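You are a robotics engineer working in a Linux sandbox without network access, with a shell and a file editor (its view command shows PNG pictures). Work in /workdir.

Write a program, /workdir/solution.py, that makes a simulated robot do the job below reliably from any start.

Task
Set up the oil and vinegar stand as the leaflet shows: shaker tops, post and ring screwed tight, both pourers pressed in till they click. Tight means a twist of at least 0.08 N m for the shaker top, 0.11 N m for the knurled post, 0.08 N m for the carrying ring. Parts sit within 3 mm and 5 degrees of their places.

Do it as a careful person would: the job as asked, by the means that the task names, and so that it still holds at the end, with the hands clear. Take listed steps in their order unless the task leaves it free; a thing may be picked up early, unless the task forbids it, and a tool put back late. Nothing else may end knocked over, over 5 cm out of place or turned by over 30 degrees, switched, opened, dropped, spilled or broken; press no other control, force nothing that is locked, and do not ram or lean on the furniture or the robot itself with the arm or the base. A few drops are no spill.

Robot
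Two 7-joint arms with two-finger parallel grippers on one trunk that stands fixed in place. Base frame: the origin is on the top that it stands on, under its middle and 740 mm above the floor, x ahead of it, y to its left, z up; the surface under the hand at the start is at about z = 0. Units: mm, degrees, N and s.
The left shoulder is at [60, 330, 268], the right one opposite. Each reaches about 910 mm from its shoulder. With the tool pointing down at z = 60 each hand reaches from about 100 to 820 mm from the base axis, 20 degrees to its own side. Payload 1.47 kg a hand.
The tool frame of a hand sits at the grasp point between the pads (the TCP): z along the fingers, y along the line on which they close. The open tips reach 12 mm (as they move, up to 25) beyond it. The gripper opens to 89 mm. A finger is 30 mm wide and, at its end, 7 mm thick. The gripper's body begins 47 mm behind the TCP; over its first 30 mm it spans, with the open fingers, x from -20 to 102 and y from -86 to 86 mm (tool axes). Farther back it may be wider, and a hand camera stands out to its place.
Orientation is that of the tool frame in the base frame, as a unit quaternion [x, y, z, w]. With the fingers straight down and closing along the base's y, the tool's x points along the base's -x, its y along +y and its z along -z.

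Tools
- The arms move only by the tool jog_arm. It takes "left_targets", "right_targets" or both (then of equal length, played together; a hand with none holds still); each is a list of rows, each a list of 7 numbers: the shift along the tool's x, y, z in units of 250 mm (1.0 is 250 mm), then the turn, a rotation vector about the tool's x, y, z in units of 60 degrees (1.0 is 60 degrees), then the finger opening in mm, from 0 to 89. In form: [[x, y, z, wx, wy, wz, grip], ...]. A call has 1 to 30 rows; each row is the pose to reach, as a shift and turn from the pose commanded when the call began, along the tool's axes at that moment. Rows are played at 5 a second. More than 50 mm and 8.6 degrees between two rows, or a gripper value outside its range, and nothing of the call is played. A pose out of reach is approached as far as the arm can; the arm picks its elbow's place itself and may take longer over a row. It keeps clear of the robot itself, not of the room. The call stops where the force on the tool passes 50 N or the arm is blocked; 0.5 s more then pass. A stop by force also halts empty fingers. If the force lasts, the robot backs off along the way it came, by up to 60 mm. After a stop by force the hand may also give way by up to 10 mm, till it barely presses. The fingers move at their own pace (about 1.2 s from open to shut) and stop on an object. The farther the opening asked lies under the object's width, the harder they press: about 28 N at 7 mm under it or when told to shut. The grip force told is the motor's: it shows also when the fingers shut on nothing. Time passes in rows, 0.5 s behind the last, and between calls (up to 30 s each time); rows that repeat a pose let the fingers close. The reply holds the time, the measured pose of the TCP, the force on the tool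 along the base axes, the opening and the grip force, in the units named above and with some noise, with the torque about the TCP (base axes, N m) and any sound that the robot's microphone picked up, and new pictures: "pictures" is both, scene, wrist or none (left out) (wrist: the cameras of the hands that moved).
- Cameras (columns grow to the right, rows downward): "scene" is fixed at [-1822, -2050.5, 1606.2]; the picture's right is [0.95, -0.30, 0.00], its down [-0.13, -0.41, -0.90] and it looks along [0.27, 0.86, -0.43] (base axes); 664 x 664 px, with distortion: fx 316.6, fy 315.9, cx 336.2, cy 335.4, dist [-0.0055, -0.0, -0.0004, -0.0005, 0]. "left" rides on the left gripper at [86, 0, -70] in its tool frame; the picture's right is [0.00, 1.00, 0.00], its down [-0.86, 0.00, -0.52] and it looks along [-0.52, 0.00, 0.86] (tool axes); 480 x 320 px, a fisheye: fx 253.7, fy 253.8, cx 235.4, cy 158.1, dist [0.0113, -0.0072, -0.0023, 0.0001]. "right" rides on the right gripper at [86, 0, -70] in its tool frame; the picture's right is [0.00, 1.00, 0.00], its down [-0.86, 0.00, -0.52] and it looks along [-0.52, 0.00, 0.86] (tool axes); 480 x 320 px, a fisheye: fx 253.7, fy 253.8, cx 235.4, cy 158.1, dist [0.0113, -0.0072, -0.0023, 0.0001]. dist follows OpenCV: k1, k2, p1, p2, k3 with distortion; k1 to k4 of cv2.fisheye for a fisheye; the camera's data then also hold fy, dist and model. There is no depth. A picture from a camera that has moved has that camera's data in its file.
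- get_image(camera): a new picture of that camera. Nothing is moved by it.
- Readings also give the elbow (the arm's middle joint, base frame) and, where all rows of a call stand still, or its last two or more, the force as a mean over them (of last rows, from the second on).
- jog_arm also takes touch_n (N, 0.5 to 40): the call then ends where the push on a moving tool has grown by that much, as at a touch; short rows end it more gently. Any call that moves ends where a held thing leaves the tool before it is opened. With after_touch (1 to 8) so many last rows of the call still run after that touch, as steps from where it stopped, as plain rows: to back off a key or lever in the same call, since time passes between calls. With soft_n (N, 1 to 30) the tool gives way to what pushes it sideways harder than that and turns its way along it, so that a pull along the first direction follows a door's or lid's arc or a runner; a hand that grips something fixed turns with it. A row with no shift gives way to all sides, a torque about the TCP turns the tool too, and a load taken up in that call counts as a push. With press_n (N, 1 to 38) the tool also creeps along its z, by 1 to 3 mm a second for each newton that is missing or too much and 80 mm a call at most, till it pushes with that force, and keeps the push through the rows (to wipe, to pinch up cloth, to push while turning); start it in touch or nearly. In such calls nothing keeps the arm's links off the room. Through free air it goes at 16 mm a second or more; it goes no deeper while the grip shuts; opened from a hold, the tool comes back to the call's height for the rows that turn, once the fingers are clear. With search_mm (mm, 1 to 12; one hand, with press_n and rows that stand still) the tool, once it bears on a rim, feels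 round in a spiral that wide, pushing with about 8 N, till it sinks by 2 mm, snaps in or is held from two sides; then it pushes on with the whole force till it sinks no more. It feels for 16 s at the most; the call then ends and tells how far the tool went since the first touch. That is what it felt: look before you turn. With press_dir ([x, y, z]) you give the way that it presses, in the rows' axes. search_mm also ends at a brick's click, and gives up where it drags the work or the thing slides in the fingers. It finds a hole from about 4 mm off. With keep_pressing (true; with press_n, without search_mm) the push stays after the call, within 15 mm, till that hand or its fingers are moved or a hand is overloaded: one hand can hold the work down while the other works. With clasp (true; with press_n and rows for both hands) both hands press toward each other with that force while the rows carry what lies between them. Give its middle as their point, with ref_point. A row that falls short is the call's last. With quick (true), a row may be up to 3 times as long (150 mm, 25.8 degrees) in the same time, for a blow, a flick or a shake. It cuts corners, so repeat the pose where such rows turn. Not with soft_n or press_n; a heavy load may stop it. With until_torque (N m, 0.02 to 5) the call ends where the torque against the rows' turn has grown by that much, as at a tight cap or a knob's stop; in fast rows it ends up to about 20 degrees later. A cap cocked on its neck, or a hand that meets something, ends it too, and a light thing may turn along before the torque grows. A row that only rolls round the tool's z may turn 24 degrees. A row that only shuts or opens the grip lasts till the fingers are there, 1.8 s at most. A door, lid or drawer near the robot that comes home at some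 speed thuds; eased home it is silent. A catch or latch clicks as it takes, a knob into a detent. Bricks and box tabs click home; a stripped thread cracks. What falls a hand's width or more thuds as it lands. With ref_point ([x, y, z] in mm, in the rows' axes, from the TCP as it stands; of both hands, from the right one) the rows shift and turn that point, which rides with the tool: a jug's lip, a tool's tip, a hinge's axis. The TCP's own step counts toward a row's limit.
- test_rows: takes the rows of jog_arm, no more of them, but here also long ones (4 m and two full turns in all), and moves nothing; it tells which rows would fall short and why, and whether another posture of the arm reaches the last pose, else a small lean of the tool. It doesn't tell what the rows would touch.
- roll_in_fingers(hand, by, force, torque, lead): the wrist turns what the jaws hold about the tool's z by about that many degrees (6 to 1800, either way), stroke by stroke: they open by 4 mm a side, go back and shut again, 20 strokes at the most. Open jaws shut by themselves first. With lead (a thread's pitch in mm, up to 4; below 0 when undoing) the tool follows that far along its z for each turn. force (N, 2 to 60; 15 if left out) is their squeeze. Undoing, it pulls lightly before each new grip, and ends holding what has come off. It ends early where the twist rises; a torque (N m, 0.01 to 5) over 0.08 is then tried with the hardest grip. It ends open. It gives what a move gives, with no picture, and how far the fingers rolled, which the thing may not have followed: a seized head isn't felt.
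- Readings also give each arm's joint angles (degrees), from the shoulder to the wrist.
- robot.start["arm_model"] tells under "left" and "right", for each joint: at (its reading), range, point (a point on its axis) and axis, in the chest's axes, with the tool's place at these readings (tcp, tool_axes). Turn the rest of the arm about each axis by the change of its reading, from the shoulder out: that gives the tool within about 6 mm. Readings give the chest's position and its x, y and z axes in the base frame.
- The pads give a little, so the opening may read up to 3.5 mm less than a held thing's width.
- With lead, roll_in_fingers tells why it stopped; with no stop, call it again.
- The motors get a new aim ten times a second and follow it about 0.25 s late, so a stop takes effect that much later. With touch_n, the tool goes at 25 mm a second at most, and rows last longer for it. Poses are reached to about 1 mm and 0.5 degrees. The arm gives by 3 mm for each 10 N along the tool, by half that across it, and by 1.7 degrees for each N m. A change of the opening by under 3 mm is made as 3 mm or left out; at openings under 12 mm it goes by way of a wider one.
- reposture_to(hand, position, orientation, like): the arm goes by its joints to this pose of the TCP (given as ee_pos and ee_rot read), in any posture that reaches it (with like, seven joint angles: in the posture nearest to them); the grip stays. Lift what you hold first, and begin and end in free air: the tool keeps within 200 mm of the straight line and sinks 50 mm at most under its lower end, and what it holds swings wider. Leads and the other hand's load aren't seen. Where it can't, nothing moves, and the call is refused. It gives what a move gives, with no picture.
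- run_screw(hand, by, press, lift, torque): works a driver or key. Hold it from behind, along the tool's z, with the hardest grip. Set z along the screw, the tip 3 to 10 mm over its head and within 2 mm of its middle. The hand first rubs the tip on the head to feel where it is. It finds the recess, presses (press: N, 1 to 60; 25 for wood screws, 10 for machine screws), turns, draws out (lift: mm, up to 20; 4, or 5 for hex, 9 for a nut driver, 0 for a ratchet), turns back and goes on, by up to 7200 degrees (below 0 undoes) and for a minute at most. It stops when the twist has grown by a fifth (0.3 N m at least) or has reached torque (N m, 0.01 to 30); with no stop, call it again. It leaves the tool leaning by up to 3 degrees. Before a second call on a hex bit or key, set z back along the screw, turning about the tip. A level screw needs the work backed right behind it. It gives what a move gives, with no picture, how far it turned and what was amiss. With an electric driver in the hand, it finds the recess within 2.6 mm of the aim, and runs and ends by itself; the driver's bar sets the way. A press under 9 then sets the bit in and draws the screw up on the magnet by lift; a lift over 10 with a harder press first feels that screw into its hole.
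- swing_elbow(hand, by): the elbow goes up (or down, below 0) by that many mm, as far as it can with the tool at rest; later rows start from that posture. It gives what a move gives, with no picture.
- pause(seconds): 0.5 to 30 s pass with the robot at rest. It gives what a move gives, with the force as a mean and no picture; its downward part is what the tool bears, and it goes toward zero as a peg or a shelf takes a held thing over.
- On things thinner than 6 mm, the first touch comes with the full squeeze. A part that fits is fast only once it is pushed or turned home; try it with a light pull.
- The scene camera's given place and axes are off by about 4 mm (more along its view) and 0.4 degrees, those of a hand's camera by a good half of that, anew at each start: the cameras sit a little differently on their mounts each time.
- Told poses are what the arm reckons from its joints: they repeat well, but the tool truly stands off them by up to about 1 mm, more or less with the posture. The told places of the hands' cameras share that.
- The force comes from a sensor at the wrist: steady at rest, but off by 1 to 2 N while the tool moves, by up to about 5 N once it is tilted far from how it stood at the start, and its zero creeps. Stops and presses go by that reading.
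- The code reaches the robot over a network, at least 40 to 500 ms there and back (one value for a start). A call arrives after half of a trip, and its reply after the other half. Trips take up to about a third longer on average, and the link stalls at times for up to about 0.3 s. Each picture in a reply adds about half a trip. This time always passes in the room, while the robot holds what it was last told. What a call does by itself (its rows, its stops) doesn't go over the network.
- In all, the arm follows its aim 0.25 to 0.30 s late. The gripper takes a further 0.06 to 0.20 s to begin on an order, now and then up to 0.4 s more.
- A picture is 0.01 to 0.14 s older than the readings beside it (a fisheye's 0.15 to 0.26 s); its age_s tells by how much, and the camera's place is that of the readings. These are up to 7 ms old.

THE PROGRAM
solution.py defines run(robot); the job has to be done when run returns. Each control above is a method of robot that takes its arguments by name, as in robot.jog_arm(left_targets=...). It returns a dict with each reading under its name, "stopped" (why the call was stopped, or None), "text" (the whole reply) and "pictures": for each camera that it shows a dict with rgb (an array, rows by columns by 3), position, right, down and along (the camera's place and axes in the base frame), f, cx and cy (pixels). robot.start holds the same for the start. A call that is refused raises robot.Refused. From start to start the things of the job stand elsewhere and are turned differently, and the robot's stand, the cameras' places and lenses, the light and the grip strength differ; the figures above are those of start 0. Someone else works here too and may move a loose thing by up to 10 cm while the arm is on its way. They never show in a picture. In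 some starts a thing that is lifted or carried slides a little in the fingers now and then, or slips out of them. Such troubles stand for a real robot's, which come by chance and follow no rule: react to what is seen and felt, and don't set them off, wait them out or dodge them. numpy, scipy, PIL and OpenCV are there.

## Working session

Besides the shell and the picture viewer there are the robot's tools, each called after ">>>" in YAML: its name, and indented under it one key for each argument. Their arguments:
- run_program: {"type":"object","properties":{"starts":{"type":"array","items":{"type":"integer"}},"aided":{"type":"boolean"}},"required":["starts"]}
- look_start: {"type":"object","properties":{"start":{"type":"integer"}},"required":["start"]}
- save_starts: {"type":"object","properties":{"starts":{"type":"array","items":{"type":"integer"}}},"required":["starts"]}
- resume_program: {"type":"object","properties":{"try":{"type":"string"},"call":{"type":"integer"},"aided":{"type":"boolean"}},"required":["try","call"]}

Start 0 reads:
clock: 0.0
left_ee_pos: [523.7, 51.3, 345.5]
left_ee_rot: [0.0, 1.0, 0.0, 0.0]
left_wrist_force: [0.0, 0.0, 0.0]
left_wrist_torque: [0.0, 0.0, 0.0]
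left_width: 88.8
left_finger_force: 0.1
left_joint angles: [9.0, 14.3, 26.5, 81.3, -6.4, 85.9, -144.7]
left_elbow: [172.7, 288.0, 540.0]
right_ee_pos: [257.6, -678.3, 307.2]
right_ee_rot: [0.0, 1.0, 0.001, 0.001]
right_wrist_force: [0.0, 0.0, 0.0]
right_wrist_torque: [0.0, 0.0, 0.0]
right_width: 88.8
right_finger_force: 0.0
right_joint angles: [-104.6, -19.8, 37.6, 119.3, 12.4, 77.0, 108.5]
right_elbow: [106.0, -280.0, 558.0]
chest position: [-0.2, -0.2, 268.0]
chest axes: [[1.0, 0.0, 0.0], [0.0, 1.0, 0.0], [0.0, 0.0, 1.0]]
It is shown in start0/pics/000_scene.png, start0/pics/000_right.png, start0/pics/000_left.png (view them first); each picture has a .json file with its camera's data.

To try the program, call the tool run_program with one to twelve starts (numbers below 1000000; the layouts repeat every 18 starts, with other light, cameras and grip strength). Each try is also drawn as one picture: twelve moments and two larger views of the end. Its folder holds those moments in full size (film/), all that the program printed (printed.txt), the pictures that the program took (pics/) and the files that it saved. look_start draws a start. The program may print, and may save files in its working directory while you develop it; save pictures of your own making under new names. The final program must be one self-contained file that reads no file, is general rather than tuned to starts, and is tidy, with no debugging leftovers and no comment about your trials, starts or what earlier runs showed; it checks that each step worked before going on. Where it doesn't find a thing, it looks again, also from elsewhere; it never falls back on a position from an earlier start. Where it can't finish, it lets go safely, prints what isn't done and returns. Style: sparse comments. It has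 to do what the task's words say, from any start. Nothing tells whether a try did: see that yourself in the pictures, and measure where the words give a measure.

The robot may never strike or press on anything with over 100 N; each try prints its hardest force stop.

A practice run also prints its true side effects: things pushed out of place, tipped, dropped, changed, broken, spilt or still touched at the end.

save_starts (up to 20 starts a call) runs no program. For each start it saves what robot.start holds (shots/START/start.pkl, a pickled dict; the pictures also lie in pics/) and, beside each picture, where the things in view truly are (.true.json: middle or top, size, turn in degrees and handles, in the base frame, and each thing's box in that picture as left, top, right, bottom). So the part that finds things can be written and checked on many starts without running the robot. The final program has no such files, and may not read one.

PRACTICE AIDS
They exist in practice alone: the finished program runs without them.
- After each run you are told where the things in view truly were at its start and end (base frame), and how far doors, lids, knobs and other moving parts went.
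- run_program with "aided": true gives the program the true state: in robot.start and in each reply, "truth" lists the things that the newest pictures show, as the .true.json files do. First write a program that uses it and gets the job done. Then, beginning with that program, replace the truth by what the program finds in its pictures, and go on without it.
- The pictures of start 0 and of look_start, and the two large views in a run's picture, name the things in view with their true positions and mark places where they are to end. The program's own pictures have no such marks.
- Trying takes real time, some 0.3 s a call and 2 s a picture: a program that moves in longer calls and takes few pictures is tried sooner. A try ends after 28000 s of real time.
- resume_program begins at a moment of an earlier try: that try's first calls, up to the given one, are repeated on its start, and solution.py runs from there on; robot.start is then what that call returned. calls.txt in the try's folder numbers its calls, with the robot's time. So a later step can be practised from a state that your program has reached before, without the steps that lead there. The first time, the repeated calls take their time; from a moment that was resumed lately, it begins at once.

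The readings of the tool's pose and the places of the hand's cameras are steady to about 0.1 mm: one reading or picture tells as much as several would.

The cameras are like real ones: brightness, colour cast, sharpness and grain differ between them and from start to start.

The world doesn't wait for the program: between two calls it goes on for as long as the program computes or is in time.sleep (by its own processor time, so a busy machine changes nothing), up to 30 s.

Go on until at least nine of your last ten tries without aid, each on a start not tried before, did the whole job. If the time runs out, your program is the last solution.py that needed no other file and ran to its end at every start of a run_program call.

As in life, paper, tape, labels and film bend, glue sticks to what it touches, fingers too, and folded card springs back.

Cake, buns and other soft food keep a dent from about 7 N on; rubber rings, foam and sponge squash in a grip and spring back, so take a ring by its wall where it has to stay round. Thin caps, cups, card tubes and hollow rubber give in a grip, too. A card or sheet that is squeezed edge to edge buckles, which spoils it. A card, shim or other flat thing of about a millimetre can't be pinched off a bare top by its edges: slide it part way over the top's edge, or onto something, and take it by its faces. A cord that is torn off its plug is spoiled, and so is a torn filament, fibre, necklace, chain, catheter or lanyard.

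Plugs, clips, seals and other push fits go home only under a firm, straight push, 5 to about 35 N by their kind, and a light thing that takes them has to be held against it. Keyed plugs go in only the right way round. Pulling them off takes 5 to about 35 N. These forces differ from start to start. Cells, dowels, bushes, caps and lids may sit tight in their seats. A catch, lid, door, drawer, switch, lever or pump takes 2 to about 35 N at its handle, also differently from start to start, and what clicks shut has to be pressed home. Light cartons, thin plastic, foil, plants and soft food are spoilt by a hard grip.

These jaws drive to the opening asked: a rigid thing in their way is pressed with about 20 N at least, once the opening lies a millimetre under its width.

```bash
cd /workdir; ls -laR . | head -50; cat start0/pics/*.json; nproc; free -g; python3 -V
```

```text
.:
total 16
drwxr-xr-x  4 agent agent 4096 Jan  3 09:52 .
drwxr-xr-x 22 root  root  4096 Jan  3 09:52 ..
drwxr-xr-x  2 agent agent 4096 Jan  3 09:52 pics
drwxr-xr-x  3 agent agent 4096 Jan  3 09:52 start0

./pics:
total 8
drwxr-xr-x 2 agent agent 4096 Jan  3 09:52 .
drwxr-xr-x 4 agent agent 4096 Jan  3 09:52 ..

./start0:
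total 12
drwxr-xr-x 3 agent agent 4096 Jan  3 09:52 .
drwxr-xr-x 4 agent agent 4096 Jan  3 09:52 ..
drwxr-xr-x 2 agent agent 4096 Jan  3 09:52 pics

./start0/pics:
total 1140
drwxr-xr-x 2 agent agent   4096 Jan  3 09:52 .
drwxr-xr-x 3 agent agent   4096 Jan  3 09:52 ..
-rw-r--r-- 1 agent agent    268 Jan  1  1970 000_left.json
-rw-r--r-- 1 agent agent 239702 Jan  1  1970 000_left.png
-rw-r--r-- 1 agent agent    270 Jan  1  1970 000_right.json
-rw-r--r-- 1 agent agent 210277 Jan  1  1970 000_right.png
-rw-r--r-- 1 agent agent    277 Jan  1  1970 000_scene.json
-rw-r--r-- 1 agent agent 688202 Jan  1  1970 000_scene.png
{"position": [436.6, 51.4, 415.3], "right": [-0.0012, 1.0, 0.0007], "down": [0.8564, 0.0007, 0.5165], "along": [0.5165, 0.0012, -0.8564], "f": 253.7, "cx": 235.4, "cy": 158.1, "fy": 253.8, "dist": [0.0113, -0.0072, -0.0023, 0.0001], "model": "fisheye", "age_s": 0.249}{"position": [172.8, -680.1, 377.7], "right": [-0.001, 1.0, 0.0024], "down": [0.8555, -0.0003, 0.5177], "along": [0.5177, 0.0027, -0.8555], "f": 253.7, "cx": 235.4, "cy": 158.1, "fy": 253.8, "dist": [0.0113, -0.0072, -0.0023, 0.0001], "model": "fisheye", "age_s": 0.234}{"position": [-1822.0, -2050.5, 1606.2], "right": [0.9549, -0.2969, 0.0], "down": [-0.128, -0.4117, -0.9023], "along": [0.2679, 0.8616, -0.4312], "f": 316.6, "cx": 336.2, "cy": 335.4, "fy": 315.9, "dist": [-0.0055, -0.0, -0.0004, -0.0005, 0], "model": "radial", "age_s": 0.088}2
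               total        used        free      shared  buff/cache   available
Mem:               3           0           3           0           0           3
Swap:              0           0           0
Python 3.13.15
```

View /workdir/start0/pics/000_scene.png

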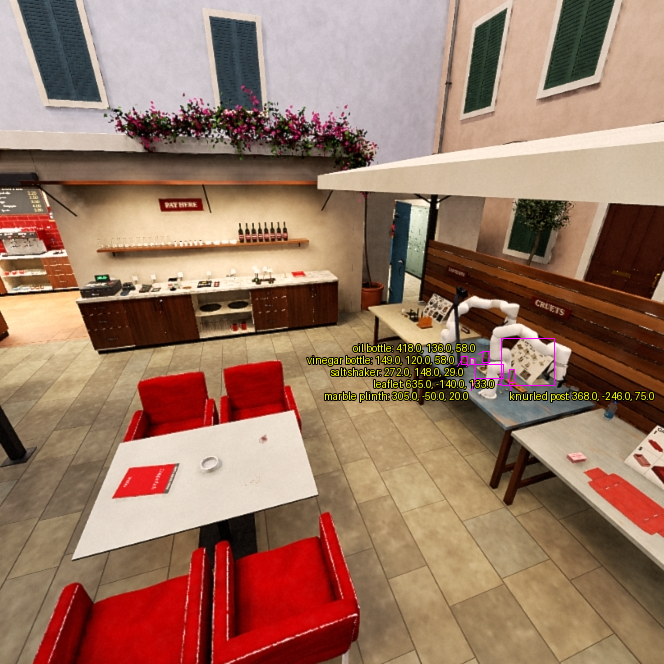

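View /workdir/start0/pics/000_left.png

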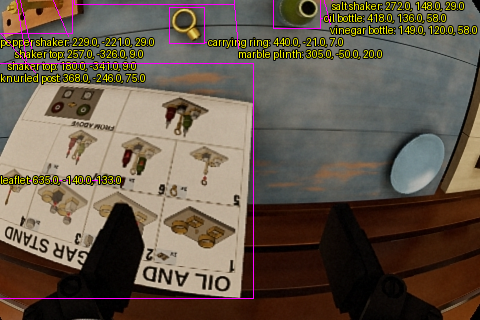

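View /workdir/start0/pics/000_right.png

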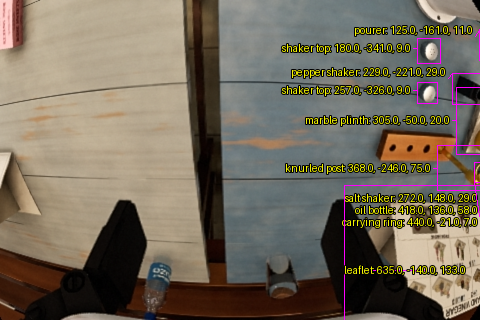

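>>> save_starts:
  starts: [0,1,2,3,4,5,6,7,8,9,10,11,12,13,14,15,16,17]

```text
shots/0: start.pkl, pics/000_scene.true.json, pics/000_right.true.json, pics/000_left.true.json
shots/1: start.pkl, pics/000_scene.true.json, pics/000_right.true.json, pics/000_left.true.json
shots/2: start.pkl, pics/000_scene.true.json, pics/000_right.true.json, pics/000_left.true.json
shots/3: start.pkl, pics/000_scene.true.json, pics/000_right.true.json, pics/000_left.true.json
shots/4: start.pkl, pics/000_scene.true.json, pics/000_right.true.json, pics/000_left.true.json
shots/5: start.pkl, pics/000_scene.true.json, pics/000_right.true.json, pics/000_left.true.json
shots/6: start.pkl, pics/000_scene.true.json, pics/000_right.true.json, pics/000_left.true.json
shots/7: start.pkl, pics/000_scene.true.json, pics/000_right.true.json, pics/000_left.true.json
shots/8: start.pkl, pics/000_scene.true.json, pics/000_right.true.json, pics/000_left.true.json
shots/9: start.pkl, pics/000_scene.true.json, pics/000_right.true.json, pics/000_left.true.json
shots/10: start.pkl, pics/000_scene.true.json, pics/000_right.true.json, pics/000_left.true.json
shots/11: start.pkl, pics/000_scene.true.json, pics/000_right.true.json, pics/000_left.true.json
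shots/12: start.pkl, pics/000_scene.true.json, pics/000_right.true.json, pics/000_left.true.json
shots/13: start.pkl, pics/000_scene.true.json, pics/000_right.true.json, pics/000_left.true.json
shots/14: start.pkl, pics/000_scene.true.json, pics/000_right.true.json, pics/000_left.true.json
shots/15: start.pkl, pics/000_scene.true.json, pics/000_right.true.json, pics/000_left.true.json
shots/16: start.pkl, pics/000_scene.true.json, pics/000_right.true.json, pics/000_left.true.json
shots/17: start.pkl, pics/000_scene.true.json, pics/000_right.true.json, pics/000_left.true.json
```

```bash
cd /workdir; ls -R shots/0; for c in scene left right; do python3 -c "
import json,sys
d=json.load(open('shots/0/pics/000_$c.true.json'))
print(type(d))
for t in (d if isinstance(d,list) else d.items()): print(t)
"; done; python3 -c "
import pickle
d=pickle.load(open('shots/0/start.pkl','rb'))
for k,v in d.items():
    if k=='pictures':
        for c,p in v.items(): print(c,{a:(b.shape if a=='rgb' else b) for a,b in p.items()})
    else: print(k,v)
"; pip list 2>/dev/null
```

```text
shots/0:
pics
start.pkl

shots/0/pics:
000_left.json
000_left.png
000_left.true.json
000_right.json
000_right.png
000_right.true.json
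000_scene.json
000_scene.png
000_scene.true.json
<class 'dict'>
('time_s', 0.0)
('things', [{'name': 'salt shaker', 'centre': [272.0, 148.0, 29.0], 'size': [34.0, 34.0, 57.0], 'yaw': -31.0, 'tilt': 0, 'foot_top_z': [0.0, 57.0], 'box': [470, 358, 474, 364]}, {'name': 'pepper shaker', 'centre': [229.0, -221.0, 29.0], 'size': [34.0, 34.0, 57.0], 'yaw': 173.0, 'tilt': 0, 'foot_top_z': [0.0, 57.0]}, {'name': 'oil bottle', 'centre': [418.0, 136.0, 58.0], 'size': [46.0, 46.0, 116.0], 'yaw': -130.0, 'tilt': 0, 'foot_top_z': [0.0, 116.0], 'box': [482, 351, 489, 362]}, {'name': 'vinegar bottle', 'centre': [149.0, 120.0, 58.0], 'size': [46.0, 46.0, 116.0], 'yaw': -165.0, 'tilt': 0, 'foot_top_z': [0.0, 116.0], 'box': [461, 356, 467, 364]}, {'name': 'shaker top', 'centre': [257.0, -326.0, 9.0], 'size': [33.0, 33.0, 17.0], 'yaw': 134.0, 'tilt': 0, 'foot_top_z': [0.0, 17.0]}, {'name': 'shaker top', 'centre': [180.0, -341.0, 9.0], 'size': [33.0, 33.0, 17.0], 'yaw': -79.0, 'tilt': 0, 'foot_top_z': [0.0, 17.0]}, {'name': 'knurled post', 'centre': [368.0, -246.0, 75.0], 'size': [20.0, 20.0, 140.0], 'yaw': -91.0, 'tilt': 0, 'foot_top_z': [5.0, 145.0], 'box': [509, 369, 514, 382]}, {'name': 'carrying ring', 'centre': [440.0, -21.0, 7.0], 'size': [43.0, 18.0, 57.0], 'yaw': -56.0, 'tilt': 98, 'foot_top_z': [-6.0, 20.0]}, {'name': 'pourer', 'centre': [125.0, -161.0, 11.0], 'size': [22.0, 22.0, 62.0], 'yaw': 48.0, 'tilt': 90, 'foot_top_z': [0.0, 22.0]}, {'name': 'leaflet', 'centre': [635.0, -140.0, 133.0], 'size': [420.0, 193.0, 265.0], 'yaw': -100.0, 'tilt': 0, 'foot_top_z': [0.0, 265.0], 'box': [501, 338, 554, 385]}, {'name': 'marble plinth', 'centre': [305.0, -50.0, 20.0], 'size': [200.0, 140.0, 40.0], 'yaw': -90.0, 'tilt': 0, 'foot_top_z': [0.0, 40.0], 'box': [475, 364, 503, 378]}])
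<class 'dict'>
('time_s', 0.0)
('things', [{'name': 'salt shaker', 'centre': [272.0, 148.0, 29.0], 'size': [34.0, 34.0, 57.0], 'yaw': -31.0, 'tilt': 0, 'foot_top_z': [0.0, 57.0], 'box': [278, -98, 328, -56]}, {'name': 'pepper shaker', 'centre': [229.0, -221.0, 29.0], 'size': [34.0, 34.0, 57.0], 'yaw': 173.0, 'tilt': 0, 'foot_top_z': [0.0, 57.0], 'box': [35, -98, 101, -43]}, {'name': 'oil bottle', 'centre': [418.0, 136.0, 58.0], 'size': [46.0, 46.0, 116.0], 'yaw': -130.0, 'tilt': 0, 'foot_top_z': [0.0, 116.0], 'box': [273, -10, 320, 28]}, {'name': 'vinegar bottle', 'centre': [149.0, 120.0, 58.0], 'size': [46.0, 46.0, 116.0], 'yaw': -165.0, 'tilt': 0, 'foot_top_z': [0.0, 116.0], 'box': [264, -128, 292, -120]}, {'name': 'shaker top', 'centre': [257.0, -326.0, 9.0], 'size': [33.0, 33.0, 17.0], 'yaw': 134.0, 'tilt': 0, 'foot_top_z': [0.0, 17.0], 'box': [15, -54, 47, -21]}, {'name': 'shaker top', 'centre': [180.0, -341.0, 9.0], 'size': [33.0, 33.0, 17.0], 'yaw': -79.0, 'tilt': 0, 'foot_top_z': [0.0, 17.0], 'box': [8, -84, 45, -49]}, {'name': 'knurled post', 'centre': [368.0, -246.0, 75.0], 'size': [20.0, 20.0, 140.0], 'yaw': -91.0, 'tilt': 0, 'foot_top_z': [5.0, 145.0], 'box': [-2, -24, 72, 33]}, {'name': 'carrying ring', 'centre': [440.0, -21.0, 7.0], 'size': [43.0, 18.0, 57.0], 'yaw': -56.0, 'tilt': 98, 'foot_top_z': [-6.0, 20.0], 'box': [169, 7, 204, 43]}, {'name': 'pourer', 'centre': [125.0, -161.0, 11.0], 'size': [22.0, 22.0, 62.0], 'yaw': 48.0, 'tilt': 90, 'foot_top_z': [0.0, 22.0]}, {'name': 'leaflet', 'centre': [635.0, -140.0, 133.0], 'size': [420.0, 193.0, 265.0], 'yaw': -100.0, 'tilt': 0, 'foot_top_z': [0.0, 265.0], 'box': [-25, 63, 253, 298]}, {'name': 'marble plinth', 'centre': [305.0, -50.0, 20.0], 'size': [200.0, 140.0, 40.0], 'yaw': -90.0, 'tilt': 0, 'foot_top_z':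 [0.0, 40.0], 'box': [74, -100, 234, 4]}])
<class 'dict'>
('time_s', 0.0)
('things', [{'name': 'salt shaker', 'centre': [272.0, 148.0, 29.0], 'size': [34.0, 34.0, 57.0], 'yaw': -31.0, 'tilt': 0, 'foot_top_z': [0.0, 57.0], 'box': [519, 117, 522, 127]}, {'name': 'pepper shaker', 'centre': [229.0, -221.0, 29.0], 'size': [34.0, 34.0, 57.0], 'yaw': 173.0, 'tilt': 0, 'foot_top_z': [0.0, 57.0], 'box': [452, 73, 485, 104]}, {'name': 'oil bottle', 'centre': [418.0, 136.0, 58.0], 'size': [46.0, 46.0, 116.0], 'yaw': -130.0, 'tilt': 0, 'foot_top_z': [0.0, 116.0], 'box': [500, 157, 523, 187]}, {'name': 'vinegar bottle', 'centre': [149.0, 120.0, 58.0], 'size': [46.0, 46.0, 116.0], 'yaw': -165.0, 'tilt': 0, 'foot_top_z': [0.0, 116.0]}, {'name': 'shaker top', 'centre': [257.0, -326.0, 9.0], 'size': [33.0, 33.0, 17.0], 'yaw': 134.0, 'tilt': 0, 'foot_top_z': [0.0, 17.0], 'box': [417, 82, 437, 103]}, {'name': 'shaker top', 'centre': [180.0, -341.0, 9.0], 'size': [33.0, 33.0, 17.0], 'yaw': -79.0, 'tilt': 0, 'foot_top_z': [0.0, 17.0], 'box': [417, 38, 440, 63]}, {'name': 'knurled post', 'centre': [368.0, -246.0, 75.0], 'size': [20.0, 20.0, 140.0], 'yaw': -91.0, 'tilt': 0, 'foot_top_z': [5.0, 145.0], 'box': [437, 145, 480, 190]}, {'name': 'carrying ring', 'centre': [440.0, -21.0, 7.0], 'size': [43.0, 18.0, 57.0], 'yaw': -56.0, 'tilt': 98, 'foot_top_z': [-6.0, 20.0], 'box': [474, 162, 484, 182]}, {'name': 'pourer', 'centre': [125.0, -161.0, 11.0], 'size': [22.0, 22.0, 62.0], 'yaw': 48.0, 'tilt': 90, 'foot_top_z': [0.0, 22.0], 'box': [479, 29, 497, 60]}, {'name': 'leaflet', 'centre': [635.0, -140.0, 133.0], 'size': [420.0, 193.0, 265.0], 'yaw': -100.0, 'tilt': 0, 'foot_top_z': [0.0, 265.0], 'box': [344, 185, 511, 356]}, {'name': 'marble plinth', 'centre': [305.0, -50.0, 20.0], 'size': [200.0, 140.0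, 40.0], 'yaw': -90.0, 'tilt': 0, 'foot_top_z': [0.0, 40.0], 'box': [456, 87, 521, 154]}])
stopped None
text clock: 0.0
left_ee_pos: [523.7, 51.3, 345.5]
left_ee_rot: [0.0, 1.0, 0.0, 0.0]
left_wrist_force: [0.0, 0.0, 0.0]
left_wrist_torque: [0.0, 0.0, 0.0]
left_width: 88.8
left_finger_force: 0.1
left_joint angles: [9.0, 14.3, 26.5, 81.3, -6.4, 85.9, -144.7]
left_elbow: [172.7, 288.0, 540.0]
right_ee_pos: [257.6, -678.3, 307.2]
right_ee_rot: [0.0, 1.0, 0.001, 0.001]
right_wrist_force: [0.0, 0.0, 0.0]
right_wrist_torque: [0.0, 0.0, 0.0]
right_width: 88.8
right_finger_force: 0.0
right_joint angles: [-104.6, -19.8, 37.6, 119.3, 12.4, 77.0, 108.5]
right_elbow: [106.0, -280.0, 558.0]
chest position: [-0.2, -0.2, 268.0]
chest axes: [[1.0, 0.0, 0.0], [0.0, 1.0, 0.0], [0.0, 0.0, 1.0]]
clock 0.0
left_ee_pos [523.7, 51.3, 345.5]
left_ee_rot [0.0, 1.0, 0.0, 0.0]
left_wrist_force [0.0, 0.0, 0.0]
left_wrist_torque [0.0, 0.0, 0.0]
left_width 88.8
left_finger_force 0.1
left_joint angles [9.0, 14.3, 26.5, 81.3, -6.4, 85.9, -144.7]
left_elbow [172.7, 288.0, 540.0]
right_ee_pos [257.6, -678.3, 307.2]
right_ee_rot [0.0, 1.0, 0.001, 0.001]
right_wrist_force [0.0, 0.0, 0.0]
right_wrist_torque [0.0, 0.0, 0.0]
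right_width 88.8
right_finger_force 0.0
right_joint angles [-104.6, -19.8, 37.6, 119.3, 12.4, 77.0, 108.5]
right_elbow [106.0, -280.0, 558.0]
chest position [-0.2, -0.2, 268.0]
chest axes [[1.0, 0.0, 0.0], [0.0, 1.0, 0.0], [0.0, 0.0, 1.0]]
scene {'position': array([-1822. , -2050.5,  1606.2]), 'right': array([ 0.9549, -0.2969,  0.    ]), 'down': array([-0.128 , -0.4117, -0.9023]), 'along': array([ 0.2679,  0.8616, -0.4312]), 'f': 316.6, 'cx': 336.2, 'cy': 335.4, 'fy': 315.9, 'dist': array([-0.0055, -0.    , -0.0004, -0.0005,  0.    ]), 'model': 'radial', 'age_s': 0.088, 'rgb': (664, 664, 3)}
right {'position': array([ 172.8, -680.1,  377.7]), 'right': array([-0.001 ,  1.    ,  0.0024]), 'down': array([ 8.555e-01, -3.000e-04,  5.177e-01]), 'along': array([ 0.5177,  0.0027, -0.8555]), 'f': 253.7, 'cx': 235.4, 'cy': 158.1, 'fy': 253.8, 'dist': array([ 0.0113, -0.0072, -0.0023,  0.0001]), 'model': 'fisheye', 'age_s': 0.234, 'rgb': (320, 480, 3)}
left {'position': array([436.6,  51.4, 415.3]), 'right': array([-1.2e-03,  1.0e+00,  7.0e-04]), 'down': array([8.564e-01, 7.000e-04, 5.165e-01]), 'along': array([ 0.5165,  0.0012, -0.8564]), 'f': 253.7, 'cx': 235.4, 'cy': 158.1, 'fy': 253.8, 'dist': array([ 0.0113, -0.0072, -0.0023,  0.0001]), 'model': 'fisheye', 'age_s': 0.249, 'rgb': (320, 480, 3)}
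arm_model {'left': {'at': [9.03, 14.34, 26.48, 81.29, -6.39, 85.88, -144.71], 'range': [[-175.0, 175.0], [-116.0, 118.0], [-175.0, 175.0], [-3.0, 181.0], [-175.0, 175.0], [-95.0, 178.0], [-175.0, 175.0]], 'point': [[60.0, 330.0, 0.0], [60.0, 330.0, 0.0], [131.7, 318.6, 283.9], [173.0, 288.3, 272.3], [461.4, 95.0, 324.3], [461.4, 95.0, 324.3], [523.5, 51.2, 227.3]], 'axis': [[0.0, 0.0, -1.0], [0.157, 0.9876, 0.0], [-0.2446, 0.0389, -0.9688], [0.5671, 0.8162, -0.1104], [-0.8145, 0.5757, 0.0724], [0.5772, 0.8166, 0.0006], [0.0001, -0.0008, 1.0]], 'slides': [False, False, False, False, False, False, False], 'tcp': [523.5, 51.3, 77.5], 'tool_axes': [[-1.0, -0.0006, 0.0001], [-0.0006, 1.0, 0.0008], [-0.0001, 0.0008, -1.0]]}, 'right': {'at': [-104.56, -19.84, 37.59, 119.32, 12.38, 77.04, 108.48], 'range': [[-175.0, 175.0], [-116.0, 118.0], [-175.0, 175.0], [-3.0, 181.0], [-175.0, 175.0], [-95.0, 178.0], [-175.0, 175.0]], 'point': [[60.0, -330.0, 0.0], [60.0, -330.0, 0.0], [85.0, -233.7, 275.6], [106.2, -279.7, 289.8], [233.3, -607.0, 286.1], [233.3, -607.0, 286.1], [257.5, -678.8, 188.9]], 'axis': [[0.0, 0.0, 1.0], [0.9679, -0.2514, 0.0], [0.0853, 0.3285, 0.9406], [0.9112, 0.3561, -0.207], [0.3096, -0.9236, -0.2261], [0.9483, 0.3174, 0.0019], [0.0012, 0.0025, -1.0]], 'slides': [False, False, False, False, False, False, False], 'tcp': [257.7, -678.5, 39.1], 'tool_axes': [[-1.0, -0.0004, -0.0012], [-0.0004, 1.0, 0.0025], [0.0012, 0.0025, -1.0]]}}
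```

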